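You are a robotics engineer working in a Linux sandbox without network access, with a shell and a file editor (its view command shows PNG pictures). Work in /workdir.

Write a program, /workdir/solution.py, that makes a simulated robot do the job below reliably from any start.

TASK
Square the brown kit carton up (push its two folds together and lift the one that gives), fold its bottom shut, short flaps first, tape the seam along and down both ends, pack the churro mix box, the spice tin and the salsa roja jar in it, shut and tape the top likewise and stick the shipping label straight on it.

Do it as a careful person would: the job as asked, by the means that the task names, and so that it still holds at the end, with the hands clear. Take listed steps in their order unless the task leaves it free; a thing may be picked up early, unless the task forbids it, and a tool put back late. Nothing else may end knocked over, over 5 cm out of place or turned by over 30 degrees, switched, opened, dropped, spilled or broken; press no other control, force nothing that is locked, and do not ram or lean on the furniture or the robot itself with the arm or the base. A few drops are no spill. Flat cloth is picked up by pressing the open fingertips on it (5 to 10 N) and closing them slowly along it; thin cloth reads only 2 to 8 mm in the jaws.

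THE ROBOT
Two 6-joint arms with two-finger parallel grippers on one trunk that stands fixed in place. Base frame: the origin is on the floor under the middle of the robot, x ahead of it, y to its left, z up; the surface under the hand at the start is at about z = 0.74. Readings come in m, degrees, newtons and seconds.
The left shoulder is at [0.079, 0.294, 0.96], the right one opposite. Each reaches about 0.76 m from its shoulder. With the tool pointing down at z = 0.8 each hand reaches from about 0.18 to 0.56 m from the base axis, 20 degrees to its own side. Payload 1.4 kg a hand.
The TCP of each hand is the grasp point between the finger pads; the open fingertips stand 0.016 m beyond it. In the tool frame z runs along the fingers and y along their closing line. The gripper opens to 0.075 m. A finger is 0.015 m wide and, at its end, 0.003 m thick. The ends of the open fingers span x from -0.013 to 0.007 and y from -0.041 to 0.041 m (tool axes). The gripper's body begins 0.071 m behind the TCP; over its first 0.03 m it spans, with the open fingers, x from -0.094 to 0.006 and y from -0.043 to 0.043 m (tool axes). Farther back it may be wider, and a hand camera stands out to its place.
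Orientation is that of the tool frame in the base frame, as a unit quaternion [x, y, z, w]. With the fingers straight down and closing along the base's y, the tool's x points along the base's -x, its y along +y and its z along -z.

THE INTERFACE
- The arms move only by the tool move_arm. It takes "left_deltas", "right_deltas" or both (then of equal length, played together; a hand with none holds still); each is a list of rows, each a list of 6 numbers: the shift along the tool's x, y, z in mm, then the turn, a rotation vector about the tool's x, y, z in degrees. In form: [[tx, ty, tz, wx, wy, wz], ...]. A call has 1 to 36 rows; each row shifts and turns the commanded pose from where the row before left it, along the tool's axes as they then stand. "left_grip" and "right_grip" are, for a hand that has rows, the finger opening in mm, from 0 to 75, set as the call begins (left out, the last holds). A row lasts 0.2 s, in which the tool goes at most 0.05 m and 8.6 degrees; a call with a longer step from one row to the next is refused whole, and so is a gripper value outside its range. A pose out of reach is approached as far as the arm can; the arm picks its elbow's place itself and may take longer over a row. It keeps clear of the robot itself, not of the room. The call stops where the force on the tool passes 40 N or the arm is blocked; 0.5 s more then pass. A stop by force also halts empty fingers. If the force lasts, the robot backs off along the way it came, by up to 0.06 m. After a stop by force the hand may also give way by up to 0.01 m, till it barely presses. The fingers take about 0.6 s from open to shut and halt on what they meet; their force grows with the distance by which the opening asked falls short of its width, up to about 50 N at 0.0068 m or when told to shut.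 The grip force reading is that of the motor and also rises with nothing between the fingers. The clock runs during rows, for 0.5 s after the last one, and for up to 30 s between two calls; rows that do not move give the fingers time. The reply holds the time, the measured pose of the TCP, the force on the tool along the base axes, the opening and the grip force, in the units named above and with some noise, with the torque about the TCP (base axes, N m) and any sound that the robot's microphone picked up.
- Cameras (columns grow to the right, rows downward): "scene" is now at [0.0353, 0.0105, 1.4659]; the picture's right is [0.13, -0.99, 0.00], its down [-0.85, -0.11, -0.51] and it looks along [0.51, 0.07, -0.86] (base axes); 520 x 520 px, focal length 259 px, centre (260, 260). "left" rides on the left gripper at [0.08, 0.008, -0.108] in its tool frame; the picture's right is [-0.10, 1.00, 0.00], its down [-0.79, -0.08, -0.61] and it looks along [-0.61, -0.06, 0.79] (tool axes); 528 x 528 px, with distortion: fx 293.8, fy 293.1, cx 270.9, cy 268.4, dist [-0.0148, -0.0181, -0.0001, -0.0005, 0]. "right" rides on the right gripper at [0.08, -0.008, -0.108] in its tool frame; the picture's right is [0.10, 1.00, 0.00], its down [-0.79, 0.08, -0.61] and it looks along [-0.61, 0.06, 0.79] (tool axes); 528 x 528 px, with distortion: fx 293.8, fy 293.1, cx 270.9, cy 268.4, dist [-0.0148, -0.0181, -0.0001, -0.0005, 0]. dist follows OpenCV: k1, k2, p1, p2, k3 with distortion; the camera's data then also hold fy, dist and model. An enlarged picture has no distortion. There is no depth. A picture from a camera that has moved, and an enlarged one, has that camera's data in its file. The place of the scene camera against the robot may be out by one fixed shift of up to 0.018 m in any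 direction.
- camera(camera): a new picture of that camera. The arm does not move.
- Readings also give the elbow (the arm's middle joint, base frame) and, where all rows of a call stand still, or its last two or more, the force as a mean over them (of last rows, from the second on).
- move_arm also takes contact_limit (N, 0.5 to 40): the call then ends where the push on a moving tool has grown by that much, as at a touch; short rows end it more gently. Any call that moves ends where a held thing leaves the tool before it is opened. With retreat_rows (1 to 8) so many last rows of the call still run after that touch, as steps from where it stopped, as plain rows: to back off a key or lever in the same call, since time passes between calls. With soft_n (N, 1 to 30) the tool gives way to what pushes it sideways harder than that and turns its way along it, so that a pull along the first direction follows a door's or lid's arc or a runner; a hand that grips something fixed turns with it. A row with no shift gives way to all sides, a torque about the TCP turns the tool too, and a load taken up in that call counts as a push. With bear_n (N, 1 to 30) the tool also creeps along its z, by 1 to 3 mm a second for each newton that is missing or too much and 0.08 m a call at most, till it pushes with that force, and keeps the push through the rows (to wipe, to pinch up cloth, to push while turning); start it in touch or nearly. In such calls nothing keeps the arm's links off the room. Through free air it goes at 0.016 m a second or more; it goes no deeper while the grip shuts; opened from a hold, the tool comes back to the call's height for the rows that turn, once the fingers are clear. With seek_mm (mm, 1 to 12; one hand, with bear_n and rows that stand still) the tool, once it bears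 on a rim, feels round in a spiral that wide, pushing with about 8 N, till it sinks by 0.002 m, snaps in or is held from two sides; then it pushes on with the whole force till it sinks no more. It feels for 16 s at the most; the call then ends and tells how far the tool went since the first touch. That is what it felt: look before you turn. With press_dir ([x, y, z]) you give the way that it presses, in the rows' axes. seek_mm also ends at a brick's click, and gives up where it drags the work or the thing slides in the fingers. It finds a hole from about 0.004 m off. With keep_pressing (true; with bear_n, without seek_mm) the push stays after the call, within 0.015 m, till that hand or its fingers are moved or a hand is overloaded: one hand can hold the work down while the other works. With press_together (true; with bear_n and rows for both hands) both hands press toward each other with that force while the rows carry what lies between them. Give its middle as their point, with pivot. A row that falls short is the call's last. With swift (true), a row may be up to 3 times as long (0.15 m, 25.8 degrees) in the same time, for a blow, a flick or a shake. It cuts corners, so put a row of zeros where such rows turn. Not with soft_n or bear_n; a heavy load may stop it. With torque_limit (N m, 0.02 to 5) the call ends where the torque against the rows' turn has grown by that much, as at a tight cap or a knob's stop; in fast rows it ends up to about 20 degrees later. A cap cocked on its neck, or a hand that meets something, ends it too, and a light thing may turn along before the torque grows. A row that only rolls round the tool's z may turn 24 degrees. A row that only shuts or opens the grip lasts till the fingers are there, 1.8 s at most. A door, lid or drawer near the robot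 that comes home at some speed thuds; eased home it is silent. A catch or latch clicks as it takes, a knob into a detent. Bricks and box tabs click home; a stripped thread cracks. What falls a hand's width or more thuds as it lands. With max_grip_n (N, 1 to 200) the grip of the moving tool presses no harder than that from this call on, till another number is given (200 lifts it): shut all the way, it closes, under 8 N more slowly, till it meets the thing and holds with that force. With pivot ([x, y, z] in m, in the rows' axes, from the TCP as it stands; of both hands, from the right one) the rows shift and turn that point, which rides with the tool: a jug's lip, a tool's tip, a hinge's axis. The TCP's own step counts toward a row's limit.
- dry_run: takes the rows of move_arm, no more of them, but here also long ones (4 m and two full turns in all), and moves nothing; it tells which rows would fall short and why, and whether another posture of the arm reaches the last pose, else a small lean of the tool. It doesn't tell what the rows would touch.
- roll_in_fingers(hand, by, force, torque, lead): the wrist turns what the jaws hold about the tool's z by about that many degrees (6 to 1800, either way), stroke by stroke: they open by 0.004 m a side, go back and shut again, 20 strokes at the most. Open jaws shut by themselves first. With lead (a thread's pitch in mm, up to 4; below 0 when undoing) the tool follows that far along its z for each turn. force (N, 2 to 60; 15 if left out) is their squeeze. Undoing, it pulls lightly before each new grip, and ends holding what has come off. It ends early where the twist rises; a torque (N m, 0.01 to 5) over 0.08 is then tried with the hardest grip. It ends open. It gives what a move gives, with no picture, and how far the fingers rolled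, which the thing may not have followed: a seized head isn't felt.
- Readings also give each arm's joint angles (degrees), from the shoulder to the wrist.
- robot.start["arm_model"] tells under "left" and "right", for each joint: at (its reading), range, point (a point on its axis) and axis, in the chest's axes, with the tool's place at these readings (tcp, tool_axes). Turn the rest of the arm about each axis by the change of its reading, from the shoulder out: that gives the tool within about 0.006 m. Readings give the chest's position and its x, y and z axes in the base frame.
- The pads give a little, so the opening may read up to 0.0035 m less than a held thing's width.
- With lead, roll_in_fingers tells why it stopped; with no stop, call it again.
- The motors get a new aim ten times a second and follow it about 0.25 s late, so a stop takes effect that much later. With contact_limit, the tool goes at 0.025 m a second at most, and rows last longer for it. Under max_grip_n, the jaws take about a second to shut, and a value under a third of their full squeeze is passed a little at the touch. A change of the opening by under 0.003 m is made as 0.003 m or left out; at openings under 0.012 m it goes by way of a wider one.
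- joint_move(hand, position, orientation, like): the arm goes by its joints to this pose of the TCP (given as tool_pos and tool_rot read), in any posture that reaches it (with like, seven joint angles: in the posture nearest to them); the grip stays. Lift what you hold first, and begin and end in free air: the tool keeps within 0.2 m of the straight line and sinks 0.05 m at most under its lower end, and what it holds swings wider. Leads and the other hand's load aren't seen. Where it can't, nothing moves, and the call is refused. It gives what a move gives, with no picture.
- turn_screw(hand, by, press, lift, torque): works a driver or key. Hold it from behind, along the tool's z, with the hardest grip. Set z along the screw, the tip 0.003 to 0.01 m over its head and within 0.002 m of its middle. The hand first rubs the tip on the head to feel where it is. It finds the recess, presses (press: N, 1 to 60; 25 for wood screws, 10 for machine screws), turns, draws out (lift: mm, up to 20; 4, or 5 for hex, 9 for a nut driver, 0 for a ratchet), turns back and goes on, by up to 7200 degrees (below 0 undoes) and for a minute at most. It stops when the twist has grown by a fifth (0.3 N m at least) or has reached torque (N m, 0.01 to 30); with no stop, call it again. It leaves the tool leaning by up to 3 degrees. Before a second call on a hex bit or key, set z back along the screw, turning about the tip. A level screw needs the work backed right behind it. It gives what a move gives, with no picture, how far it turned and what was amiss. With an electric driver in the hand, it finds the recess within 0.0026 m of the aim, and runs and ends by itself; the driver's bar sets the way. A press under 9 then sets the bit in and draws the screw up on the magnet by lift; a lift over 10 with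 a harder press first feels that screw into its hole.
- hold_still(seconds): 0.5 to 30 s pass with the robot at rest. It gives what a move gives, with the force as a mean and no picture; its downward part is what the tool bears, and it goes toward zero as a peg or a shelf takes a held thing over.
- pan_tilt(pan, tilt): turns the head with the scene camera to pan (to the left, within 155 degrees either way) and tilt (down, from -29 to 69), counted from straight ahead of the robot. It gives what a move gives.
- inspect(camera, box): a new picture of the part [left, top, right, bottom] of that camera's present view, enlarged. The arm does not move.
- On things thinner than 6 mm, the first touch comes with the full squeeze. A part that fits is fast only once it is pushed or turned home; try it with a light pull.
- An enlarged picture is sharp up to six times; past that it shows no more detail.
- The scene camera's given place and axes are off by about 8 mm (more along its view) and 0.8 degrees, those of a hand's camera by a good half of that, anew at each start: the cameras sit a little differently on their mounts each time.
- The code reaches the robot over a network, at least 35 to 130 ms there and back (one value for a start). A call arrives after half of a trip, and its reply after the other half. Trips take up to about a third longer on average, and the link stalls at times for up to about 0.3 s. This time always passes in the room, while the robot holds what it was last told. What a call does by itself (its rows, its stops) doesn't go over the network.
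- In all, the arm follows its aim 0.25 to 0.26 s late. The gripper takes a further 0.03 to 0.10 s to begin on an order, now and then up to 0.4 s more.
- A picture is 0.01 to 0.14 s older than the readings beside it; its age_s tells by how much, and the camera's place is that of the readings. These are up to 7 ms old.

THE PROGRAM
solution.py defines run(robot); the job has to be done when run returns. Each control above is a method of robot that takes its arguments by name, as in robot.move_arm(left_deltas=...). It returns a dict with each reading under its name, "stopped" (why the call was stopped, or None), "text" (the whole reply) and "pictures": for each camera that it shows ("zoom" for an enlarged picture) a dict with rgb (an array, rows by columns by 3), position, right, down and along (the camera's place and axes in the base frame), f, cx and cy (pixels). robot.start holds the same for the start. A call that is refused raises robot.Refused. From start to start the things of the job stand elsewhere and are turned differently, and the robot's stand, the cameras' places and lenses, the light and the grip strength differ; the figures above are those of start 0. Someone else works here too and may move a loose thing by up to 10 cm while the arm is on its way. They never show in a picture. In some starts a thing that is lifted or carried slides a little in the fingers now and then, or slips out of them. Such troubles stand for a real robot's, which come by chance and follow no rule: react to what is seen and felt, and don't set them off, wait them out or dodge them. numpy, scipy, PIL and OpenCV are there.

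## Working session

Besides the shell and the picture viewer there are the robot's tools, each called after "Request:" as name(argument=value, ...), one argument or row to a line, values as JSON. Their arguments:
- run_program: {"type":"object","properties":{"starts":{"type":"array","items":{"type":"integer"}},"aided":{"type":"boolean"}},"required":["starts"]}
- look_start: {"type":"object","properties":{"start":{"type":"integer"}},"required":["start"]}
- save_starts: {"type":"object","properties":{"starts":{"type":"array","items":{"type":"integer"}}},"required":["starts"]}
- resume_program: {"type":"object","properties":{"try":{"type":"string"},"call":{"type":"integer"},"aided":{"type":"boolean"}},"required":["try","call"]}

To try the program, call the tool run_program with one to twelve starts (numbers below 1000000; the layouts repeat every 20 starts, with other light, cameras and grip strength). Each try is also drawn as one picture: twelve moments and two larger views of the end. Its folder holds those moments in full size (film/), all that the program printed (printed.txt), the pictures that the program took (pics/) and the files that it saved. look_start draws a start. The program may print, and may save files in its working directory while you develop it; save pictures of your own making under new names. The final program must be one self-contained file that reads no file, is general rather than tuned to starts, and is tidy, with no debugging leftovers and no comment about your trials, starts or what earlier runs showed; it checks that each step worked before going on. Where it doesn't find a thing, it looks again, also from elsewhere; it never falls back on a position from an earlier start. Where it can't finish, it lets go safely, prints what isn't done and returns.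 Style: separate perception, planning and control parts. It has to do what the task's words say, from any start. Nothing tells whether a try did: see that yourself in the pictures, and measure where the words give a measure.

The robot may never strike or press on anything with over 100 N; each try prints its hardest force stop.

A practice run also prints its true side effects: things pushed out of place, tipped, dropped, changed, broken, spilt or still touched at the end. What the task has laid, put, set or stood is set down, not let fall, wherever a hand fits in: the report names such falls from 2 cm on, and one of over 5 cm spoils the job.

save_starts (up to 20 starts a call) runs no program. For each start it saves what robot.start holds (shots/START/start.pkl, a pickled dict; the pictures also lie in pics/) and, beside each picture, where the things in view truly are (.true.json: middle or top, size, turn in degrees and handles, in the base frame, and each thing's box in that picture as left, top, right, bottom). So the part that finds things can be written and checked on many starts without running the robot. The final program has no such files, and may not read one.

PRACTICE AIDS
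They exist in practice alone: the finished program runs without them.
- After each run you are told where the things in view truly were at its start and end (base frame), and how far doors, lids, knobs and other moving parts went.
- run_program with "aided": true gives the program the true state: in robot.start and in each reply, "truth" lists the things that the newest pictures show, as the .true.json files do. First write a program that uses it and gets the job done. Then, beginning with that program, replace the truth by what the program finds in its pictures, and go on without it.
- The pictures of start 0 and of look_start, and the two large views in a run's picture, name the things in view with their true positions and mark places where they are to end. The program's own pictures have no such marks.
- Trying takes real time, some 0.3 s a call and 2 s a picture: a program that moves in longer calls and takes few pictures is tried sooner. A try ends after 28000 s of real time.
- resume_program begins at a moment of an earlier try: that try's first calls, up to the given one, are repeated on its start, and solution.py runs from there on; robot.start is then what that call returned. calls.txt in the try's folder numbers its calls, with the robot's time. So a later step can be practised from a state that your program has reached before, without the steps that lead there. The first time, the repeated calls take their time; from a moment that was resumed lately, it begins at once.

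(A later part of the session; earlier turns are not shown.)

```bash
cd /workdir; cat src/80_job.py
```

```text
# ======================================================================================
# Control: the steps of the job
# ======================================================================================

PINNING = 19.  # the force that holds flaps down and the carton in its place


def in_step(steps):
    """From a list of aims for both hands to a list for each hand."""
    return {hand: [step[hand] for step in steps] for hand in HANDS}


def leaning_into(T, push, slack):
    """A fingertip that pushes sideways stays behind its reading by the slack of the wrist."""
    return shifted(T, slack * push * [1, 1, 0])


def effort(goals, start, turning=1 / 300):
    """A cost for carrying a thing from its start to each goal."""
    turns = wrap(np.degrees(np.arctan2(goals[:, 1, 0], goals[:, 0, 0])) - azimuth(start[:3, 0]))
    return 2 * np.linalg.norm(goals[:, :3, 3] - start[:3, 3], axis=1) + turning * np.abs(turns)


class Job(Bench):
    def __init__(self, robot):
        super().__init__(robot)
        self.places = None
        self.creased = False  # whether the upper short flaps stay level

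    def fixtures(self):
        return self.room.without("carton", GUN, *GOODS)

    def weight(self):
        return CARTON_WEIGHT + sum(WEIGHTS[name] for name in self.packed)

    # ---- making room ----

    def parking(self, name, swept):
        """Places for one of the goods outside the swept part; best are those that will do until it is packed."""
        start, packing = self.poses[name], Carton(self.places.packing, ON_BOTTOM)
        goals = free_places(name, start[:2, 3], self.table, self.room.without(name, "table"), swept)
        costs = effort(goals, start) - 4 * goals[:, 1, 3] + 2 * (self.places.late.room(name, goals) < .012)
        best = np.argsort(costs)[:400]
        goals, costs = goals[best], costs[best]
        if len(goals):
            solids = self.room.without(name, "carton") + sheets(packing.faces())
            picks = packing_picks(name, goals, *plan_packing_grasps(packing, name, []), solids).max((1, 2))
            costs = costs - np.clip(picks, -.5, 1.2)
        return goals, costs

    def clear(self, swept):
        """Moves the goods out of the swept part of the table, in whichever order works, and the gun if need be."""
        failure = None
        for name in 2 * sorted(set(GOODS) - set(self.packed), key=lambda name: -self.poses[name][1, 3]):
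            if swept.room(name, self.poses[name]) < .004:
                try:
                    plan_transfer(name, self.poses[name], *self.parking(name, swept), self.room.without(name))
                except Failure as error:
                    failure = error
                    continue
                self.carry(name, lambda: self.parking(name, swept))
        if any(swept.room(name, self.poses[name]) < -.012 for name in set(GOODS) - set(self.packed)):
            raise failure or Failure("the goods are in the way")
        if swept.hits(GUN, self.poses[GUN]):
            self.move_gun(swept)

    def handiness(self, poses):
        """The merit of taking the gun with the grasp for taping, at each of these poses."""
        solids = self.room.without(GUN, "carton") + sheets(Carton(self.places.taping, ON_FLAPS).faces())
        return handling(RIGHT, poses, TAPING_GRASP[None], solids)[:, 0]

    def move_gun(self, swept):
        """Lays the gun clear of the swept part, and handy for taping if it can."""
        def choose():
            goals = free_places(GUN, self.poses[GUN][:2, 3], self.table, self.room.without(GUN, "table"), swept, .35)
            handy, room = self.handiness(goals), self.places.late.room(GUN, goals)
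            return goals, effort(goals, self.poses[GUN]) + 1.5 * (handy < .4) - np.clip(handy, -2, .8) / 2 - 15 * np.minimum(room, .02)

        self.carry(GUN, choose, [RIGHT])

    def stage_gun(self):
        for _ in range(2):
            if self.handiness(self.poses[GUN][None])[0] < .15:
                self.move_gun(Swept(cartons=[self.carton, Carton(self.places.taping, ON_FLAPS)]))

    def return_gun(self):
        """Lays the gun where it was taken from, by way of another place if no one grasp suits both."""
        def choose():
            shifts = np.array(list(itertools.product((-.012, 0, .012), (-.012, 0, .012), (-6, 0, 6))))
            goals = [resting(GUN, *(place_of(home) + shift)) for shift in shifts]
            stops = free_places(GUN, home[:2, 3], self.table, self.room.without(GUN, "table"), Swept(), .15)
            return np.array([*goals, *stops]), np.r_[np.abs(shifts) @ [15, 15, .03], 4 + 5 * effort(stops, home)]

        home = self.homes.get(GUN)
        for _ in range(4):
            if home is None or all(gap(self.poses[GUN] @ pose(point), home @ pose(point))[0] < .03 for point in (0 * X, ROLL)):
                return
            self.carry(GUN, choose, [RIGHT])
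        raise Failure("the tape gun is not back in its place")

    # ---- squaring ----

    def slide_flat(self, goal):
        """Draws the flat carton to the goal under the fingertips."""
        rig = self.rig
        strokes, width = planned(*plan_sliding(self.carton, goal, self.table, self.room.without("carton")), "reach the flat carton")
        self.rest(*set(HANDS) - set(strokes))
        rig.travel({hand: shifted(poses[0], .03 * Z) for hand, poses in strokes.items()}, dict.fromkeys(strokes, width))
        self.expect_carton()
        for hand, poses in strokes.items():
            force = 5 * (.4 * unit(poses[-1][:3, 3] - poses[0][:3, 3]) - Z)
            strokes[hand] = [poses[0], Aim(poses[0], -5 * Z), *(Aim(T, force) for T in poses[1:]), poses[-1], shifted(poses[-1], .03 * Z)]
        rig.stroke(strokes, speed=.08)
        self.note_carton(goal)
        self.rest(*strokes)
        self.see_carton()

    def square_up(self):
        """Makes room, brings the flat carton within reach of both hands and squares it."""
        if self.carton.corner > 76:
            return
        if self.places is None or self.carton.corner < 12 and self.carton.off(self.places.flat) > .03 < self.carton.off(self.places.squaring):
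            self.places = Places(self.carton.but(corner=FLAT), self.table, self.fixtures(), self.room.solids[GUN])
        places = self.places
        self.clear(places.early)
        for slides in range(4):
            (styles, score), = plan_squaring([self.carton.place], self.table, self.room.without("carton"))
            near = self.carton.off(places.squaring) < .025 + .01 * slides and abs(self.carton.place[2] - places.squaring[2]) < 4 + 2 * slides
            if score > places.squaring_score - .4 * (1 + slides) and near or self.carton.corner > 12 and score > 0:
                return self.square(styles)
            self.slide_flat(Carton(places.squaring, corner=FLAT))
        raise Failure("the flat carton does not come to its place")

    def break_open(self, styles):
        """Feels for the table beside both folds, pushes the carton against the left fingertip and lifts the right fold."""
        rig, carton = self.rig, self.carton
        floors = dict.fromkeys(HANDS, 0.)

        def on_floor(*steps):
            return in_step([{hand: Aim(shifted(aim.T, floors[hand] * Z), aim.force, aim.at) for hand, aim in step.items()} for step in steps])

        rig.travel({hand: aim.T for hand, aim in skidding(carton, styles, .014, .04).items()}, {LEFT: 0, RIGHT: SKID})
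        self.expect_carton()
        for _ in range(2):
            rig.stroke(on_floor(skidding(carton, styles, .014, 0, 0, 2.5)), speed=.08)
            floors = {hand: np.clip(floors[hand] - rig.lag(hand)[2], -.012, .012) for hand in HANDS}
        along = carton.ground[:3, 0]
        carton = carton.but(place=carton.place - (.014 + rig.lag(LEFT) @ along) * along)
        self.note_carton(carton)
        steps = [skidding(carton, styles, 0, 0, push, 2.5) for push in (0, 5, 8, 13)]
        for step, up, push in zip(steps[2:], (.04, .05), (8, 13)):
            step[RIGHT] = fold_aim(carton, RIGHT, styles[RIGHT], .257, up, (-push, 0))
        rig.stroke(on_floor(*steps), speed=.04)

    def square(self, styles):
        """Raises the right fold and bends the corners past square until they stay so."""
        rig = self.rig
        if self.carton.corner < 12:
            self.break_open(styles)
            carton = self.carton
        else:
            carton = self.carton
            rig.travel({hand: aim.T for hand, aim in raising(carton, styles, carton.corner, 0, .02).items()}, {LEFT: 0, RIGHT: SKID})
            rig.stroke(in_step([raising(carton, styles, carton.corner, 0)]), speed=.06)
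        rig.stroke(in_step([raising(carton, styles, max(corner, carton.corner), push) for corner, push in ((35, 13), (50, 9))]), speed=.06)
        if np.linalg.norm(np.subtract(*(apply(rig.tool(hand), FOLD_TIPS[hand]) for hand in HANDS))) > .35:
            raise Failure("the carton did not open")
        rig.stroke(in_step([raising(carton, styles, *step) for step in ((70, 5), (90, 3), (112, 3), (133, 3.5))]), speed=.08)
        rig.pause(5)
        steps = [raising(carton, styles, corner, 0, .018) for corner in (115, 95, 70)]
        self.note_carton(Carton(carton.place))
        rig.stroke(in_step(steps + [{hand: backed(aim.T, .04) for hand, aim in steps[-1].items()}]), speed=.15)
        self.see_carton(*self.other_states())
        if self.carton.corner <= 76:
            raise Failure("the carton does not stay square")

    # ---- turning ----

    def turn(self, goal, angle):
        """Takes the carton by its ends, rolls it about its length and sets it down at the goal."""
        rig, start = self.rig, self.carton
        poses, lengthwise, width = planned(*plan_turning(start, goal, angle, self.room.without("carton")), "turn the carton")
        squeeze = SQUEEZE + len(self.packed)

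        def aims(k, off=0., push=0., lift=0.):
            return {hand: Aim(shifted(poses[hand][k], -SIDE[hand] * off * lengthwise[k]), SIDE[hand] * push * lengthwise[k] + lift * Z)
                    for hand in HANDS}

        rig.travel({hand: aim.T for hand, aim in aims(0, .025).items()}, {LEFT: width, RIGHT: 0})
        self.expect_carton()
        rig.stroke(in_step([aims(0), aims(0, 0, squeeze)]), speed=.06)
        if abs((rig.lag(LEFT) - rig.lag(RIGHT)) @ lengthwise[0]) > .022:
            raise Failure("the hands did not meet the carton's ends")
        rig.stroke(in_step([aims(k, 0, squeeze, self.weight() / 2) for k in range(1, len(lengthwise) - 1)] + [aims(-1, 0, squeeze)]), speed=.1)
        self.note_carton(goal)
        rig.stroke(in_step([aims(-1), aims(-1, .03)]), speed=.08)
        if not self.see_carton(*[start.but(place=goal.place)] * bool(angle)) or self.carton.stance != goal.stance:
            raise Failure("the carton did not turn")

    def grip_flap(self, hand, T):
        self.rig.stroke({hand: [T]})
        self.rig.grip({hand: 0}, max_grip_n=200)
        if not .0012 < self.rig.widths[hand] < .008:
            raise Failure("the jaws missed a flap")

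    def lead(self, goal, plan, force):
        """Takes the carton by a flap and leads it to the goal, with a force for its weight or friction."""
        rig, start = self.rig, self.carton
        hand, (*poses, entry, exit) = planned(*plan, "take the carton by a flap")
        self.rest(OTHER[hand])
        rig.travel({hand: entry}, {hand: LEADING_GAP})
        self.expect_carton()
        self.grip_flap(hand, poses[0])
        rig.stroke({hand: [*(Aim(T, force) for T in poses[1:-1]), poses[-1]]}, speed=.1)
        self.note_carton(goal)
        rig.grip({hand: LEADING_GAP})
        rig.stroke({hand: [exit]}, speed=.2)
        if not self.see_carton(*[start.but(place=goal.place)] * (start.stance != goal.stance)) or self.carton.stance != goal.stance:
            raise Failure("the carton did not follow the hand")

    def shift(self, place, within=.02):
        """Slides the carton to a place, by a flap or else between both hands."""
        for tries in range(3):
            if self.carton.off(place) > within + .008 * tries:
                goal = self.carton.but(place=place)
                plan = plan_leading(self.carton, goal, self.room.without("carton"))
                if plan[1] > -9 or self.carton.loose and self.carton.short.min() < 80:
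                    self.lead(goal, plan, self.weight() / 2 * unit(goal.T[:3, 3] - self.carton.T[:3, 3]))
                else:
                    self.turn(goal, 0)

    def roll_up(self, handy):
        """Stands the lying carton on its far end, after sliding it to the handy place or near it if need be."""
        solids = self.room.without("carton")

        def score(place):
            goal = self.carton.but(place=place)
            leading = plan_leading(self.carton, goal, solids)[1] + .5 if goal.loose else 1
            return min(self.places.upright(goal, solids)[1], leading, 100 * clearance(surface_points(goal.faces()), .005, solids[1:]))

        if self.places.upright(self.carton, solids)[1] < -.3:
            self.shift(max(handy + np.array([(0, 0, 0), (.02, -.04, -5), (.04, -.08, -5), (.04, 0, 0)]), key=score), .012)
        goal = self.places.upright(self.carton, solids)[0]
        self.lead(goal, plan_standing(self.carton, goal, solids), self.weight() * Z)

    def stand_up(self):
        """Stands the squared carton bottom up."""
        if self.carton.stance == LYING:
            self.square_up()
            self.roll_up(self.places.squaring + DRIFT)

    def turn_over(self):
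        """Stands the carton on its taped bottom, in two quarter turns."""
        lying = Carton(self.places.turning, short=90, long=90)
        if self.carton.stance == ON_FLAPS:
            self.clear(self.places.turning_over_sweep(self.fixtures(), self.room.solids[GUN]))
            if plan_turning(self.carton, lying, -90, self.room.without("carton"))[1] < .1:
                self.shift(lying.place, .012)
            self.turn(lying, -90)
        if self.carton.stance == LYING:
            self.roll_up(lying.place)

    # ---- folding and taping ----

    def fold(self, hand, poses, pushes, backing):
        """Folds a long flap step by step as it gives. The other hand may back the carton, and then feels how far it sways."""
        rig, other, across = self.rig, OTHER[hand], self.carton.lid[:3, 1]
        rig.stroke({hand: poses[:1], **({other: [backing]} if backing else {})})
        origin, sway, force, k = rig.lag(other), np.zeros(3), 6.5 * pushes[1], 1
        for _ in range(len(poses) + 7):
            paths = {hand: [Aim(shifted(leaning_into(poses[k], pushes[k], .007), sway), force)]}
            if backing:
                paths[other] = [Aim(backing.T, backing.force - np.clip(force @ across, -4.5, 4.5) * across)]
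            rig.stroke(paths, speed=.1)
            swayed = bool(backing) * (origin - rig.lag(other)) @ across * across
            lag, sway = rig.lag(hand) + swayed - sway, swayed
            if k == len(poses) - 1:
                return sway
            force = force + rig.force_for(hand, lag)
            pushing, aside = np.clip(force @ pushes[k], 6, 14), force - force @ pushes[k] * pushes[k]
            k += int(lag @ pushes[k] < .009 and abs(lag @ np.cross(pushes[k], self.carton.lid[:3, 0])) < .012)
            force = pushing * pushes[k] + aside / max(1, np.linalg.norm(aside) / 4)
        raise Failure("a long flap does not give")

    def crease(self, wall):
        """Bends a short flap in between the jaws; the hand bears down through the carton's middle."""
        rig, carton = self.rig, self.carton
        hand, (*poses, entry, exit) = planned(*plan_creasing(carton, wall, self.room.without("carton")), "crease a short flap")
        self.rest(OTHER[hand])
        rig.travel({hand: entry}, {hand: LEADING_GAP})
        self.expect_carton()
        self.grip_flap(hand, poses[0])
        bending = [*poses[1:-1], between(*poses[-3:-1], 1.25)]
        self.note_carton(carton.but(short=np.where(np.equal(SHORT, wall), CREASED, carton.short)))
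        rig.stroke({hand: [Aim(T, -3.5 * Z, apply(inv(T), carton.lid[:3, 3])) for T in bending]}, speed=.1, wait=2)
        rig.stroke({hand: poses[-1:]})
        rig.grip({hand: LEADING_GAP})
        rig.stroke({hand: [exit]}, speed=.2)
        if not self.see_carton() or abs(self.carton.corner - 90) > 14:
            raise Failure("the carton went askew under a short flap")

    def overbend_short_flaps(self):
        """Bends both short flaps far past level, since they spring back by two fifths."""
        rig = self.rig
        poses, pushes = planned(*plan_overbending(self.carton, self.room.without("carton")), "fold the short flaps")
        rig.travel({hand: poses[hand][0] for hand in HANDS}, dict.fromkeys(HANDS, 0))
        self.expect_carton()
        rig.stroke({hand: [poses[hand][1], Aim(poses[hand][2], 1.5 * pushes[hand][2])] for hand in HANDS}, speed=.1)
        self.note_carton(self.carton.but(short=60))
        forces = np.full(2, 4.5)
        for k in (3, 4, 5, 6, 6):
            rig.stroke({hand: [Aim(leaning_into(poses[hand][k], pushes[hand][k], .018), force * pushes[hand][k])]
                        for hand, force in zip(HANDS, forces)}, speed=.1)
            forces = np.clip(forces + [rig.force_for(hand, rig.lag(hand)) @ pushes[hand][k] for hand in HANDS], 3, 8)
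            forces = np.clip(forces, forces.mean() - .6, forces.mean() + .6)
        bent = all(rig.lag(hand) @ pushes[hand][6] < .014 for hand in HANDS)
        rig.pause(8)
        rig.stroke({hand: [*poses[hand][[5, 4, 3, 2, 1]], shifted(poses[hand][1], .04 * Z)] for hand in HANDS}, speed=.15)
        if not bent:
            raise Failure("the short flaps do not give")
        self.note_carton(self.carton.but(short=90))
        self.see_carton()

    def fold_short_flaps(self):
        def score(place):
            carton, solids = self.carton.but(place=place), self.room.without("carton")
            return min([plan_overbending(carton, solids)[1]] + [plan_creasing(carton, wall, solids)[1] for wall in uncreased])

        while not self.creased:
            uncreased = [wall for wall, angle in zip(SHORT, self.carton.short) if angle < 15]
            if score(self.carton.place) < -.3:
                self.shift(max(self.places.folding, key=score))
            if uncreased:
                self.crease(uncreased[0])
            else:
                self.overbend_short_flaps()
                self.creased = True

    def shut_long_flaps(self):
        """Folds the far long flap and pins it, then folds the near one; the left hand stays on both."""
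        rig, across = self.rig, self.carton.lid[:3, 1]
        grip, poses, pushes, spreading = planned(*plan_long_flaps(self.carton, self.room.without("carton")), "shut the long flaps")
        *far, above = poses[RIGHT]
        rig.travel({LEFT: shifted(grip, .055 * Z), RIGHT: above}, {LEFT: GRIPPING_GAP, RIGHT: 0})
        self.expect_carton()
        rig.stroke({LEFT: [grip]})
        origin = rig.lag(LEFT)
        rig.grip({LEFT: .001}, max_grip_n=200)
        gripped, self.creased = rig.widths[LEFT] > .0015, False
        self.note_carton(self.carton.but(long=np.maximum(self.carton.long, (20, 0))))
        self.fold(RIGHT, far, pushes[RIGHT], Aim(grip, -4 * Z) if gripped else None)
        self.creased = True
        pin = Aim(rig.aims[RIGHT].T, -PINNING * Z)
        rig.stroke({LEFT: [grip], RIGHT: [pin]})
        drift = gripped * (origin - rig.lag(LEFT)) @ across * across
        self.note_carton(self.carton.but(place=self.carton.place + drift, long=np.maximum(self.carton.long, (50, 25))))
        *near, above = [shifted(T, drift) for T in poses[LEFT]]
        rig.grip({LEFT: .03})
        rig.stroke({LEFT: [shifted(grip, .055 * Z + drift)]}, speed=.15)
        rig.stroke({LEFT: [shifted(above, .03 * Z), above]}, speed=.2, turning=40, openings={LEFT: 0})
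        drift = drift + self.fold(LEFT, near, pushes[LEFT], pin)
        self.note_carton(self.carton.but(long=50))
        spreading = [Aim(shifted(T, drift), -force * Z) for T, force in zip(spreading, (10, 11, 13, PINNING))]
        rig.stroke({LEFT: spreading[:2], RIGHT: [pin]})
        rig.stroke({LEFT: spreading[2:]}, openings={LEFT: HOLDING_GAP})
        rig.stroke({RIGHT: [pin.T, shifted(pin.T, .04 * Z)]}, speed=.15)
        if abs(rig.lag(LEFT)[2]) > .012 or abs(rig.lag(LEFT) @ across) > .022:
            raise Failure("the long flaps do not lie flat")
        self.note_carton(self.carton.but(short=90, long=90))

    def take_gun(self):
        for _ in range(3):
            self.stage_gun()
            try:
                if self.take(RIGHT, GUN, TAPING_GRASP):
                    return
            except Stopped:
                self.rig.loads[RIGHT] = None
            self.find(GUN)
        raise Failure("the tape gun could not be picked up")

    def tape(self):
        """Runs one strip up the right wall, along the seam and down the left wall, and cuts it; true if it took."""
        rig = self.rig
        self.see_carton()
        roller, brink = Roller(rig, self.carton), END + BEND + .012
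        rig.travel({RIGHT: roller.aim(-TAIL, FIRST_WALL, .035).T})
        for _ in range(3):
            roller.sight()
            roller.glide((-TAIL, FIRST_WALL, .012))
            if roller.stick(-TAIL, -brink, FIRST_WALL):
                break
            roller.glide((-brink, FIRST_WALL, .02), (-TAIL, FIRST_WALL, .035))
        else:
            raise Failure("the tape did not take on the right wall")
        roller.glide((-brink, FIRST_WALL), (-END - BEND, 110, .008), (-END - BEND / 2, 106, .012), (-END + .016, 100, .012))
        roller.bear(-END + .016, 100, rolling=False)
        roller.bear(-.065, 95)
        roller.bear(-.02, 92)
        self.lift_left()
        ran = [roller.bear(along, elevation) for along, elevation in ((.02, 68), (.06, 40), (END - .014, LAST_WALL))]
        roller.glide((END - .014, LAST_WALL), (END + BEND / 2, LAST_WALL, .012), (brink, LAST_WALL, .012))
        hold = planned(*plan_taping(self.carton, self.room.without("carton")), "hold the carton against the roller")
        rig.travel({LEFT: shifted(hold, .03 * Z)}, {LEFT: 0})
        rig.stroke({LEFT: [hold, Aim(hold, -16 * Z)]})
        stuck = roller.stick(brink, TAIL, LAST_WALL)
        roller.glide((TAIL, LAST_WALL), (TAIL + .01, LAST_WALL, .008))
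        self.lift_left()
        roller.glide((TAIL + .015, 40, .008), (TAIL + .015, 65, .02), (TAIL + .015, 65, .05))
        return any(ran) and stuck

    def lift_left(self):
        hold = self.rig.aims[LEFT].T
        self.rig.stroke({LEFT: [hold, shifted(hold, .04 * Z)]}, speed=.15)
        self.rest(LEFT)

    def seal(self):
        """Folds the upper end shut, short flaps first, and tapes it."""
        self.stage_gun()
        self.fold_short_flaps()
        self.shift(self.places.taping, .025)
        self.shut_long_flaps()
        self.take_gun()
        taped = self.tape()
        self.put(RIGHT, self.poses[GUN])
        self.see_carton(self.carton.but(long=50))
        if not taped or self.carton.long.min() < 80:
            raise Failure("the tape does not hold the flaps")
        self.creased = False

    # ---- packing and labelling ----

    def pick_for_packing(self, name, beside):
        """Picks one of the goods up with a grasp that leaves room in the carton, after laying it handier if need be."""
        grips, rooms = plan_packing_grasps(self.carton, name, beside)

        def handier():
            goals = free_places(name, self.poses[name][:2, 3], self.table, self.room.without(name, "table"), Swept(cartons=[self.carton]))
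            goals = goals[np.argsort(effort(goals, self.poses[name]) - 4 * goals[:, 1, 3])[:600]]
            picks = packing_picks(name, goals, grips, rooms, self.room.without(name)).max((1, 2))
            return goals[picks > -9], effort(goals[picks > -9], self.poses[name]) - picks[picks > -9]

        for _ in range(4):
            scores = packing_picks(name, self.poses[name][None], grips, rooms, self.room.without(name))[0]
            side, k = np.unravel_index(scores.argmax(), scores.shape)
            if scores.max() <= -9:
                self.carry(name, handier)
            elif self.take(LEFT, name, symmetries(name)[side] @ grips[k]):
                self.rig.loads[LEFT].T = self.rig.loads[LEFT].T @ symmetries(name)[side]
                return grips[k]
            else:
                self.find(name)
        raise Failure(f"the {name} could not be picked up")

    def pack(self, name):
        """Sets one of the goods down on the carton's floor."""
        rig = self.rig
        if name in self.packed:
            return
        if self.carton.off(self.places.packing) > .05 or roominess(self.carton) < roominess(self.carton.but(place=self.places.packing)) - .002:
            self.shift(self.places.packing, .012)
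        self.rest(RIGHT)
        beside = [s for other, T in self.packed.items() for s in thing_solids(other, self.carton.ground @ T)]
        grip = self.pick_for_packing(name, beside)
        self.see_carton()
        way = plan_packing_way(self.carton, name, grip, beside)
        rig.travel({LEFT: way[-1]})
        self.expect_carton()
        for level, legs in ((5, way[5:4:-1]), (2, way[4:1:-1]), (0, way[1::-1])):
            rig.stroke({LEFT: legs}, speed=.09)
            if level == 2:
                rig.settle(LEFT)
            if rig.lag(LEFT)[2] < -.018:
                rig.stroke({LEFT: way[level + 1:]})
                raise Failure(f"the {name} does not go down into the carton")
        if not rig.holds(LEFT):
            raise Failure(f"the {name} has slipped out of the fingers")
        self.packed[name] = resting_in(name, inv(self.carton.ground) @ rig.tool(LEFT) @ rig.loads[LEFT].T)
        rig.loads[LEFT] = None
        rig.grip({LEFT: gripped_width(name) + .012}, max_grip_n=200)
        rig.stroke({LEFT: way[1:]}, speed=.15)

    def stick_label(self):
        """Takes the label by its overhang, lays it along the seam and presses it on."""
        rig = self.rig

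        def plan(carton):
            return plan_label(self.poses[LABEL], carton, self.room.without(LABEL, "carton"))

        if plan(self.carton)[1] < .35:
            self.shift(max(self.places.labelling, key=lambda place: plan(self.carton.but(place=place))[1]))
        self.rest(RIGHT)
        if not self.confirm(LABEL, [rig.view("scene", apply(self.poses[LABEL], CORNERS * .11))], self.poses[LABEL]):
            self.find(LABEL)
        pinch, held, spot, laying, taps = planned(*plan(self.carton), "stick the label on")
        rig.travel({LEFT: backed(self.poses[LABEL] @ pinch, .045)}, {LEFT: PINCH_GAP})
        pinch = self.poses[LABEL] @ pinch
        rig.settle(LEFT)
        rig.stroke({LEFT: [pinch]}, speed=.08)
        rig.grip({LEFT: 0}, wait=.6)
        del self.room.solids[LABEL]
        rig.stroke({LEFT: [shifted(pinch, .015 * Z), shifted(pinch, .07 * Z)]}, speed=.06)
        rig.loads[LEFT] = Load(LABEL, held)
        rig.travel({LEFT: laying[0]})
        rig.stroke({LEFT: laying[1:]}, speed=.05)
        rig.loads[LEFT] = None
        rig.travel({RIGHT: shifted(taps[0], .03 * Z)}, {RIGHT: .04})
        rig.stroke({RIGHT: [taps[0], Aim(taps[0], -TAPPING * Z)]}, speed=.08)
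        rig.grip({LEFT: .008})
        away = shifted(laying[-1], -.03 * spot[:3, 1])
        rig.stroke({LEFT: [away, shifted(away, .04 * Z)]}, speed=.05)
        self.rest(LEFT)
        for width in (.056, .016):
            rig.stroke({RIGHT: [shifted(rig.aims[RIGHT].T, .012 * Z)]}, openings={RIGHT: width})
            rig.stroke({RIGHT: [aim for T in taps for aim in (shifted(T, .01 * Z), T, Aim(T, -TAPPING * Z), Aim(T, -TAPPING * Z), shifted(T, .01 * Z))]})
            taps = taps[::-1]
        rig.stroke({RIGHT: [shifted(taps[0], .05 * Z)]})

    # ---- the whole job ----

    def other_states(self):
        """What else the carton may look like after a step that went amiss."""
        carton = self.carton
        if carton.stance == LYING and carton.loose:
            return [carton.but(corner=corner) for corner in (FLAT, 25, 45, 65, 90)] + [Carton(carton.place, ON_FLAPS)]
        if carton.stance == LYING:
            return [Carton(carton.place, ON_BOTTOM), Carton(carton.place, ON_FLAPS, short=90, long=90)]
        states = [carton.but(long=50)] * bool(carton.long.min() > 80)
        if carton.loose:
            return states + [Carton(carton.place, corner=corner) for corner in (60, 90) if carton.short.max() < 20]
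        return states + [Carton(carton.place, short=90, long=90)] * (not self.packed)

    def recover(self):
        self.let_go()
        if self.places:
            self.see_carton(*self.other_states())
        for name in sorted(self.lost):
            self.find(name)

    def attempt(self, step, *arguments):
        """Does a step, with a fresh look and a new beginning where it fails."""
        for left in (3, 2, 1, 0):
            try:
                if left < 3:
                    self.recover()
                return step(*arguments)
            except Failure:
                if not left:
                    raise

    def steps(self):
        return [("finding the things", self.survey), ("squaring the carton", self.square_up),
                ("standing it bottom up", self.stand_up), ("shutting and taping its bottom", self.seal),
                ("turning it over", self.turn_over), *((f"packing the {name}", self.pack, name) for name in GOODS),
                ("shutting and taping its top", self.seal), ("sticking the label on", self.stick_label),
                ("putting the tape gun back", self.return_gun)]
```

```bash
cd /workdir; cat dev/z1.py; cat lib/harness.py | head -120; cat dev/full.py; cat tt
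```

```text
def body(robot):
    b=Job(robot);rig=b.rig;trace(b)
    c=np.array(tr('brown kit carton')[0]);say(c)
    say(robot.dry_run(left_deltas=[[0,0,10,0,0,0]])['text'][:600])
    rig.travel({h:rest_pose(h) for h in HANDS},dict.fromkeys(HANDS,0))
    def info(tag):
        d,a=gap(rig.commanded[LEFT],rig.read_poses[LEFT]);say(tag,'off %.0f mm %.1f deg'%(d*1e3,a),'lag',n0(rig.lag(LEFT)*1e3),'F',n0(rig.reply['left_contact_force']),'w%.0f'%(rig.widths[LEFT]*1e3))
    def resync(T):
        r=robot.joint_move(hand='left',position=T[:3,3].tolist(),orientation=Rotation.from_matrix(T[:3,:3]).as_quat().tolist(),like=list(rig.reply['left_joint angles']))
        rig.read(r);rig.commanded[LEFT]=T;rig.aims[LEFT]=Aim(T);info('joint_move');say(r['text'][:200])
    for lean in (25,45):
        R=rot(Z,-45)@rot(Y,-lean)@frame(-Z,-X);T=placed(R,fingertip(),c+[0,.06,.006])
        rig.travel({LEFT:shifted(T,.04*Z)},{LEFT:0});info('above');resync(shifted(T,.04*Z))
        try:
            rig.stroke({LEFT:[T]})
            for F in (10,13,16,19,23):
                rig.stroke({LEFT:[Aim(T,-F*Z)]},wait=1.);info(f'lean {lean} F {F}')
        except Stopped as e: info('stopped')
        rig.stroke({LEFT:[shifted(T,.04*Z)]});info('up');resync(shifted(T,.04*Z))
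        try:
            rig.stroke({LEFT:[T,Aim(T,-11*Z)]});info('11')
            rig.stroke({LEFT:[Aim(placed(R,fingertip(.042,-1),c+[0,.06,.006]),-13*Z)]},openings={LEFT:.042},wait=.6);info('open 13')
            rig.stroke({LEFT:[Aim(rig.aims[LEFT].T,-19*Z)]});info('19')
        except Stopped as e: info('stopped')
        rig.stroke({LEFT:[shifted(T,.04*Z)]});info('up');resync(shifted(T,.04*Z))
    rig.travel({LEFT:rest_pose(LEFT)});info('rest')
"""dev harness: logging, checkpoints for resume"""
import os,re,sys,time,pickle,contextlib,traceback,glob
import numpy as np, cv2
from core import *
np.set_printoptions(precision=3,suppress=True,linewidth=200)
class Spy:
    def __init__(s,robot,n=0): s.r=robot;s.start=robot.start;s.Refused=robot.Refused;s.n=n;s.truth={};s.clock=0;s.see(robot.start)
    def see(s,rep):
        s.clock=rep.get('clock',s.clock)
        t=rep.get('truth') or []
        if isinstance(t,dict): t=t.get('things',[])
        for x in t: s.truth[x['name']]=x
    def __getattr__(s,name):
        f=getattr(s.r,name)
        def call(**k):
            try: rep=f(**k)
            finally: s.n+=1
            s.see(rep)
            if rep.get('stopped'): print('  !stopped',name,rep['stopped'])
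            return rep
        return call
SPY=None;DRY=False
def start_no():
    m=re.search(r'start(\d+)',os.getcwd());return int(m.group(1)) if m else -1
def say(*a): print(f'[{SPY.n} {SPY.clock:.0f}s]',*a)
def save(job,tag):
    r=job.rig.robot;job.rig.robot=None
    pickle.dump((job,SPY.n,SPY.truth),open(f'ck_{tag}.pkl','wb'));job.rig.robot=r
def load(path):
    job,SPY.n,SPY.truth=pickle.load(open(path,'rb'));job.rig.robot=SPY
    if not hasattr(job.rig,'routes'): job.rig.routes={h:[] for h in HANDS}
    if DRY:
        m=SPY.r;m.job=job;Bench.belief=lambda b:b.carton and b.carton.faces();rig=job.rig;m.T={h:rig.tool(h) for h in HANDS};m.th.update(job.poses);m.w=dict(rig.widths)
        for h,l in rig.loads.items(): m.held[h]=l and (l.name,l.T)
        rig.calibration=Calibration();rig.commanded=dict(m.T);rig.read(m.reply());rig.scene=m.start['pictures']['scene']
    elif 'left_tool_pos' in SPY.start: job.rig.read(SPY.start)
    return job
def snap(job,p,r=.2,tag=''):
    v=job.rig.view('scene',CORNERS*r*[1,1,.5]+p);cv2.imwrite(f'snap_{SPY.n:03d}{tag}.png',v.rgb[...,::-1]);return v
def tr(name,*keys):
    t=SPY.truth.get(name)
    return t and [t.get(k) for k in keys or ('centre','yaw','tilt')]
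def flaps(end):
    return [SPY.truth.get(f'brown kit carton {w} {end} flap',{}).get('now') for w in WALLS]
def corner():
    for k,t in SPY.truth.items():
        if 'left wall' in k: return t['now']
        if 'back wall' in k: return 180-t['now']
def main(robot,body):
    global SPY
    SPY=Spy(robot)
    with open('log.txt','w',buffering=1) as f, contextlib.redirect_stdout(f):
        try: body(SPY)
        except Exception: traceback.print_exc(limit=-4,file=f)
        say('end')
TRACE=None
def n0(v): return '['+' '.join('%.0f'%x if x is not None else '-' for x in v)+']'
def trace(job):
    """logs every move to trace.txt"""
    global TRACE,JOB
    JOB=job;keep_views()
    TRACE=open('trace.txt','a',buffering=1);send=Rig.send
    def logged(rig,commands,*a,**k):
        names=[f.name for f in traceback.extract_stack()[:-1] if f.name not in('send','logged','main','run','<module>')][-3:]
        try: send(rig,commands,*a,**k)
        finally:
            G=job.carton.ground[:3,:3] if job.carton else np.eye(3);t=''
            for h in commands:
                A=rig.aims[h];t+=f" {h[0].upper()} lag{n0((apply(rig.tool(h),A.at)-apply(A.T,A.at))@G*1e3)} F{n0(np.array(rig.reply[h+'_contact_force'])@G)} w{rig.widths[h]*1e3:.0f}"
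            c=tr('brown kit carton');end='top' if job.carton and job.carton.stance==ON_BOTTOM else 'bottom'
            snd=' '.join(re.findall(r'[^.\n]*(?:heard|ound:|microphone)[^.\n]*',rig.reply['text']))
            if c: t+=f" | {n0(np.array(c[0])*1e3)} {c[1]:.0f} {c[2]} c{corner() or 0:.0f} {n0(flaps(end))}"
            print(f"{SPY.n} {SPY.clock:.0f}s {'/'.join(names)}{t} {snd} {rig.reply['stopped'] or ''}",file=TRACE)
    Rig.send=logged
def hsnap(job,hand,tag='h'): cv2.imwrite(f'snap_{SPY.n+1:03d}{tag}.png',job.rig.view(hand).rgb[...,::-1])
def true_carton(job):
    t=tr('brown kit carton')
    if not t: return job.carton
    c=job.carton;yaw=c.place[2]+wrap(t[1]-c.place[2],180);p=np.array(t[0])[:2]
    n=heading(yaw+90)[:2];p=p+.077*n*np.sign((c.place[:2]-p)@n);return c.but(place=(p[0],p[1],yaw))
def true_gun(job):
    """corrects the load pose by the truth (gun not flat)"""
    rig=job.rig;g=SPY.truth['red tape gun'];T=rig.tool(RIGHT)@rig.loads[RIGHT].T;h,c=apply(inv(T),[g['handles'][0],g['centre']])
    a=unit([.094,.017,0]);b=unit(c-h);ax=np.cross(a,b);D=pose(h,turn(np.degrees(ax)));say('gun error',n0(h*1e3),n0(np.degrees(ax)));rig.loads[RIGHT].T=rig.loads[RIGHT].T@D
def look_at(hand,target,facing,solids,other,dist=(.45,.65)):
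    r=np.random.default_rng(0);S=unit(r.normal(0,1,(20000,3)));S=S[(S@facing<-.25)&(S[:,2]<-.1)&(S[:,0]<.35)]
    P=np.array([placed(frame(s,unit(r.normal(0,1,3)))@frame(unit([-.7,0,.79]),X).T,EYE,target-r.uniform(*dist)*s) for s in S]);m=merit(hand,P[:,None],hand_balls(OPEN),solids,.03);P,S=P[m>.5],S[m>.5]
    d=apart(arm_balls(hand,inverse(hand,P)[0],hand_balls(OPEN)),other);k=np.argmax(np.minimum(d,.05)*20-.5*np.abs(S@facing+.65));say('look',S[k],d[k]);return P[k]
def hzoom(job,hand,p,r):
    rig=job.rig
    if not hasattr(rig,'hv') or hand not in rig.hv: rig.hv={hand:rig.view(hand)}
    v=rig.hv[hand];v.readings=dict(rig.readings);v.T=rig.calibration.camera_pose(v);uv=v.project(np.array([p]))[0];d=np.linalg.norm(p-v.T[:3,3]);k=int(293*r/d);uv=np.clip(uv,k,527-k)
    pic=rig.robot.inspect(camera=hand,box=[int(uv[0]-k),int(uv[1]-k),int(uv[0]+k),int(uv[1]+k)])['pictures']['zoom'];cv2.imwrite(f'snap_{SPY.n:03d}h.png',pic['rgb'][...,::-1])
def watch(job):
    """logs the roller's steps"""
    for name in ('bear','glide','sight'):
        def wrapd(r,*a,f=getattr(Roller,name),name=name,**k):
            out=f(r,*a,**k);rig=r.rig;c=r.carton;G=rig.tool(RIGHT)@rig.loads[RIGHT].T;g=SPY.truth.get('red tape gun');t=''
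            if g:
                tc=true_carton(job);h,m=np.array(g['handles'][0]),np.array(g['centre']);d=m-apply(G,[.094,.017,0]);t=n0(apply(inv(tc.lid),apply(G,ROLLER)+d+(d-(h-G[:3,3]))*1.4)*1e3)+' box'+n0((tc.place-c.place)*[1e3,1e3,1])
            say(name,np.round(a[-1] if name=='glide' else a,3),out,'at',n0(apply(inv(c.lid),apply(G,ROLLER)+r.error)*1e3),'true',t,'F',n0(rig.exerted(RIGHT)@c.lid[:3,:3]),'e',n0(r.error@c.lid[:3,:3]*1e3));return out
        setattr(Roller,name,wrapd)
def ends(job):
    rig=job.rig;c=job.carton
    for h in HANDS:
        rig.travel({h:look_at(h,apply(c.lid,[-END*SIDE[h],0,-.02]),-SIDE[h]*c.lid[:3,0],job.room.without(),rig.body(OTHER[h]),(.25,.4))},{h:OPEN});hsnap(job,h,h[0]);job.rest(h)
    snap(job,c.lid[:3,3])

def keep_views():
    """saves each view with its pose and the truth, for offline vision work"""
    view=Rig.view
    def logged(rig,*a,**k):
        v=view(rig,*a,**k)
        if not DRY: pickle.dump((dict(camera=v.camera,T=v.T,K=v.K,dist=v.dist,mount=v.mount,readings=v.readings,clear=v.clear.astype(bool),png=cv2.imencode('.png',v.rgb)[1]),SPY.truth,
            [f.name for f in traceback.extract_stack()[:-1]][-4:],JOB and (JOB.carton,JOB.poses)),open(f'view_{SPY.n:03d}.pkl','wb'))
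        return v
    Rig.view=logged
JOB=None
def get_view(path):
    d,truth,names,state=pickle.load(open(path,'rb'));K=d['K']
def body(robot): whole(robot)
#!/bin/sh
# ./tt RUN START FROM TO : trace lines
awk -v a=$3 -v b=$4 '$1>=a && $1<=b' runs/$1_start$2/trace.txt | sed 's/stopped in row/ROW/; s/; the commanded.*//; s/shut_long_flaps/slf/; s/overbend_short_flaps/over/; s/fold_short_flaps/fsf/; s/\/stroke//' | cut -d' ' -f1,3- | cut -c1-${W:-165}
```

```bash
cd /workdir; ls runs/051_start0 | head -30; grep -h "blocked" runs/051_start*/trace.txt | cut -c1-420 | head -30
```

```text
calls.txt
ck_0.pkl
ck_1.pkl
ck_2.pkl
film
film.png
log.txt
pics
printed.txt
solution.py
trace.txt
view_004.pkl
view_005.pkl
view_006.pkl
view_008.pkl
view_009.pkl
view_011.pkl
view_012.pkl
view_014.pkl
view_015.pkl
view_017.pkl
view_018.pkl
view_020.pkl
view_021.pkl
view_024.pkl
view_033.pkl
view_036.pkl
view_037.pkl
view_038.pkl
view_041.pkl
53 103s square_up/square/stroke L lag[0 0 0] F[-1 5 -1] w0 R lag[0 0 0] F[-0 -0 0] w6 | [408 -192 742] -106 0 c2 [0 -0 0 0]  stopped in row 4 (left hand): the arm was blocked (hand on something outside); the commanded pose is now the measured one
168 276s seal/shut_long_flaps/stroke L lag[0 0 0] F[-0 0 2] w0 R lag[0 0 0] F[-0 0 2] w0 | [335 -177 866] -86 90 c91 [77 93 86 90]  stopped in row 12 (left hand): the arm was blocked (hand on something outside); the commanded pose is now the measured one
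202 315s seal/shut_long_flaps/stroke L lag[0 0 0] F[0 1 -0] w0 R lag[0 0 0] F[0 -0 3] w0 | [299 -171 866] -92 90 c91 [70 93 81 89]  stopped in row 12 (left hand): the arm was blocked (hand on something outside); the commanded pose is now the measured one
270 409s seal/tape/stroke L lag[0 0 0] F[1 1 -0] w0 | [316 -186 866] -83 90 c88 [90 93 90 92]  stopped in row 8 (left hand): the arm was blocked (hand on something outside); the commanded pose is now the measured one
183 302s seal/shut_long_flaps/stroke L lag[0 0 0] F[0 -1 2] w42 | [347 -173 866] -84 90 c89 [78 93 86 89]  stopped in row 3 (left hand): the arm was blocked (hand on something outside); the commanded pose is now the measured one
226 355s seal/shut_long_flaps/stroke L lag[0 0 0] F[0 1 2] w42 | [320 -168 866] -86 90 c90 [57 93 82 89]  stopped in row 3 (left hand): the arm was blocked (hand on something outside); the commanded pose is now the measured one
268 407s seal/shut_long_flaps/stroke L lag[0 0 0] F[-0 1 0] w0 R lag[0 0 0] F[-1 0 4] w0 | [318 -169 866] -87 90 c91 [62 93 79 89]  stopped in row 12 (left hand): the arm was blocked (hand on something outside); the commanded pose is now the measured one
312 463s seal/shut_long_flaps/stroke L lag[0 0 0] F[-1 -0 -0] w42 | [314 -170 866] -84 90 c89 [51 93 82 89]  stopped in row 3 (left hand): the arm was blocked (hand on something outside); the commanded pose is now the measured one
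380 574s let_go/back_off/stroke L lag[0 0 0] F[1 -1 -1] w0 R lag[0 0 0] F[-1 1 -3] w75 | [292 -232 854] 37 92 c88 [90 90 90 91]  stopped in row 16 (right hand): the arm was blocked; the commanded pose is now the measured one
155 244s seal/shut_long_flaps/stroke L lag[0 0 0] F[-1 -1 2] w42 | [352 -171 866] -85 90 c89 [79 90 87 89]  stopped in row 3 (left hand): the arm was blocked (hand on something outside); the commanded pose is now the measured one
190 285s seal/shut_long_flaps/stroke L lag[0 0 0] F[0 -1 1] w42 | [301 -163 866] -93 90 c90 [50 90 82 89]  stopped in row 3 (left hand): the arm was blocked (hand on something outside); the commanded pose is now the measured one
165 281s seal/shut_long_flaps/stroke L lag[0 0 0] F[-1 -1 2] w42 | [343 -175 866] -83 90 c90 [79 91 86 91]  stopped in row 3 (left hand): the arm was blocked (hand on something outside); the commanded pose is now the measured one
243 401s let_go/back_off/stroke L lag[0 0 0] F[-0 0 -1] w0 R lag[0 0 0] F[-1 1 4] w75 | [164 -165 855] -90 86 c88 [90 91 90 91]  stopped in row 17 (right hand): the arm was blocked (forearm on something outside); the commanded pose is now the measured one
202 310s seal/shut_long_flaps/stroke L lag[0 0 0] F[-1 -1 1] w42 | [365 -174 866] -78 90 c88 [78 91 87 91]  stopped in row 3 (left hand): the arm was blocked (hand on something outside); the commanded pose is now the measured one
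236 351s seal/shut_long_flaps/stroke L lag[0 0 0] F[-1 -0 1] w42 | [313 -171 866] -87 90 c88 [50 91 83 91]  stopped in row 3 (left hand): the arm was blocked (hand on something outside); the commanded pose is now the measured one
281 405s seal/shut_long_flaps/stroke L lag[0 0 0] F[-1 -1 1] w42 | [315 -171 866] -84 90 c88 [51 91 82 91]  stopped in row 3 (left hand): the arm was blocked (hand on something outside); the commanded pose is now the measured one
```

```bash
cd /workdir; cat src/10_arm.py; sed -n 1,12p runs/051_start0/calls.txt | cut -c1-300
```

```text
# ======================================================================================
# The arms: kinematics and shape
# ======================================================================================

HANDS = LEFT, RIGHT = "left", "right"
SIDE = {LEFT: 1, RIGHT: -1}
OTHER = {LEFT: RIGHT, RIGHT: LEFT}
LIMITS = np.array([[-148, 173], [-88, 118], [2, 175], [-88, 88], [2, 178], [-118, 118.]])
STIFFNESS = np.array([80, 80, 80, 10, 10, 10.])  # of the joints, N m / rad
UPPER_ARM, FOREARM, FOREARM_RISE, WRIST, HAND, HAND_OFFSET = .264, .245, .06, .074, .1663, .044
OPEN = .075


def chain(hand, q):
    """Tool pose, joint places and joint axes for joint angles of shape (..., 6)."""
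    s = SIDE[hand]
    q1, q2, q3, q4, q5, q6 = np.moveaxis(np.radians(q), -1, 0)[..., None]
    out = np.cos(q1) * X - s * np.sin(q1) * Y
    across = np.cos(q1) * Y + s * np.sin(q1) * X
    base = np.array([.06, .3 * s, .96]) + 0 * out
    shoulder = base + .02 * out
    elbow = shoulder + UPPER_ARM * (np.sin(q2) * out + np.cos(q2) * Z)
    c, d = np.sin(q2 + q3), -np.cos(q2 + q3)
    cuff = elbow + FOREARM * (c * out - d * Z) + FOREARM_RISE * (d * out + c * Z)
    c, d = np.sin(q2 + q3 + q4), -np.cos(q2 + q3 + q4)
    ahead, under = c * out - d * Z, -d * out - c * Z
    wrist = cuff + WRIST * ahead
    z = ahead * np.sin(q5) - s * across * np.cos(q5)
    x = under * np.cos(q6) - s * np.cross(z, under) * np.sin(q6)
    T = np.zeros(out.shape[:-1] + (4, 4))
    T[..., :3, :] = np.stack([x, np.cross(z, x), z, wrist + HAND * z + HAND_OFFSET * x], -1)
    T[..., 3, 3] = 1
    places = np.stack([base, shoulder, elbow, cuff, wrist, wrist], -2)
    axes = np.stack([-s * Z + 0 * out, across, across, across, -s * under, -s * z], -2)
    return T, places, axes


def forward(hand, q):
    return chain(hand, q)[0]


def inverse(hand, T):
    """Joint angles for tool poses (..., 4, 4) and their margin to the limits (negative: out of reach)."""
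    s = SIDE[hand]
    T = np.asarray(T)
    x, z = T[..., :3, 0], T[..., :3, 2]
    w = T[..., :3, 3] - HAND * z - HAND_OFFSET * x - [.06, .3 * s, .96]
    out = unit(w * [1, 1, 0])
    across = np.cross(Z, out)
    pitch = np.arctan2(-z[..., 2], (z * out).sum(-1))
    pitch = np.where(pitch < -1.75, pitch + 2 * np.pi, pitch)
    r = (w * out).sum(-1) - .02 - WRIST * np.cos(pitch)
    h = w[..., 2] + WRIST * np.sin(pitch)
    a, b, d = UPPER_ARM, np.hypot(FOREARM, FOREARM_RISE), np.hypot(r, h)
    bend = np.arccos(np.clip((d * d - a * a - b * b) / (2 * a * b), -1, 1))
    q2 = np.arctan2(r, h) - np.arctan2(b * np.sin(bend), a + b * np.cos(bend))
    q3 = bend + np.arctan2(FOREARM_RISE, FOREARM)
    under = -np.sin(pitch)[..., None] * out - np.cos(pitch)[..., None] * Z
    q = np.degrees(np.stack([
        -s * np.arctan2(out[..., 1], out[..., 0]), q2, q3, pitch - q2 - q3 + np.pi / 2,
        np.pi / 2 + s * np.arcsin(np.clip((z * across).sum(-1), -1, 1)),
        -s * np.arctan2((x * np.cross(z, under)).sum(-1), (x * under).sum(-1))], -1))
    margin = np.minimum(q - LIMITS[:, 0], LIMITS[:, 1] - q).min(-1)
    return q, np.minimum(margin, np.degrees(bend) - 12 - 1000 * np.maximum(d - a - b, 0))


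def reaching(hand, T):
    """The joint angles for a pose that is in reach or nearly so."""
    q = np.clip(inverse(hand, T)[0], *LIMITS.T)
    if (np.array(gap(forward(hand, q), T)) > [.025, 12]).any():
        raise Failure(f"a pose is out of the {hand} arm's reach")
    return q


def jacobian(hand, q, local):
    """How a point of the tool moves with the joints (3 x 6, per radian)."""
    T, places, axes = chain(hand, q)
    return np.cross(axes, apply(T, local) - places).T


def give(hand, q, local, force):
    """The angles by which the soft joints yield when a point of the tool exerts a force."""
    return np.degrees(jacobian(hand, q, local).T @ force / STIFFNESS)


def compliance(hand, q, local):
    """How far a point of the tool gives way to a force (3 x 3, m / N)."""
    J = jacobian(hand, q, local)
    return J / STIFFNESS @ J.T


def fingertip(width=0., finger=0):
    """The end of one finger (1 or -1), or the middle between both (0), in the tool frame."""
    return np.array([-.002, finger * (width / 2 + .0015), .016])


def finger_edges(width):
    """Points along the edges of both fingers, in the tool frame."""
    return np.array([(x, f * (width / 2 + y), .016 - back) for back in np.arange(0, .066, .002) for f in (-1, 1)
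                     for x in (.005, -.008 - 1.3 * back) for y in (0, .003 + .3 * back)])


def hand_balls(width):
    """The hand as balls (x, y, z, radius) in the tool frame."""
    slices = [(.013, .003, (.002, -.005)), (.002, .005, (0, -.01, -.021)),
              (-.012, .007, (-.002, -.014, -.026, -.037)), (-.028, .0105, (-.005, -.022, -.039, -.055)),
              (-.048, .015, (-.01, -.033, -.056, -.079))]
    balls = [(x, f * (width / 2 + r - .001), z, r) for z, r, xs in slices for x in xs for f in (-1, 1)]
    balls += [(x, y, -.085, .021) for x in (-.075, -.044, -.013) for y in (-.024, .024)]
    balls += [(x, 0, -.064, .016) for x in (-.078, -.044, -.01)] + [(-.044, 0, z, .035) for z in (-.12, -.145, -.17)]
    return np.array(balls + [(.08, 0, -.115, .019)] + [(x, 0, -.12, .011) for x in (.01, .031, .052)])


def arm_balls(hand, q, tool_balls):
    """Middles (..., n, 3) and radii (n) of the balls of an arm and of what rides on its tool."""
    T, places, axes = chain(hand, q)
    riding = np.einsum("...ij,nj->...ni", T[..., :3, :3], tool_balls[:, :3]) + T[..., None, :3, 3]
    links = [(1, t) for t in (0, .25, .5, .75)] + [(2, t) for t in (0, .2, .4, .6, .8)] + [(3, 0), (3, .5)]
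    fixed = np.stack([places[..., k, :] * (1 - t) + places[..., k + 1, :] * t for k, t in links], -2)
    motor = np.stack([places[..., 4, :] + SIDE[hand] * out * axes[..., 4, :] for out in (.04, .072)], -2)
    return np.concatenate([riding, fixed, motor], -2), np.r_[tool_balls[:, 3], [.05] * 9, .042, .04, .038, .038]
1 1.3 s pan_tilt
2 1.4 s camera
3 3.6 s move_arm
4 3.6 s inspect
5 3.7 s inspect
6 3.8 s inspect
7 9.7 s move_arm
8 9.7 s camera
9 9.8 s camera
10 11.8 s move_arm
11 11.9 s camera
12 11.9 s camera
```

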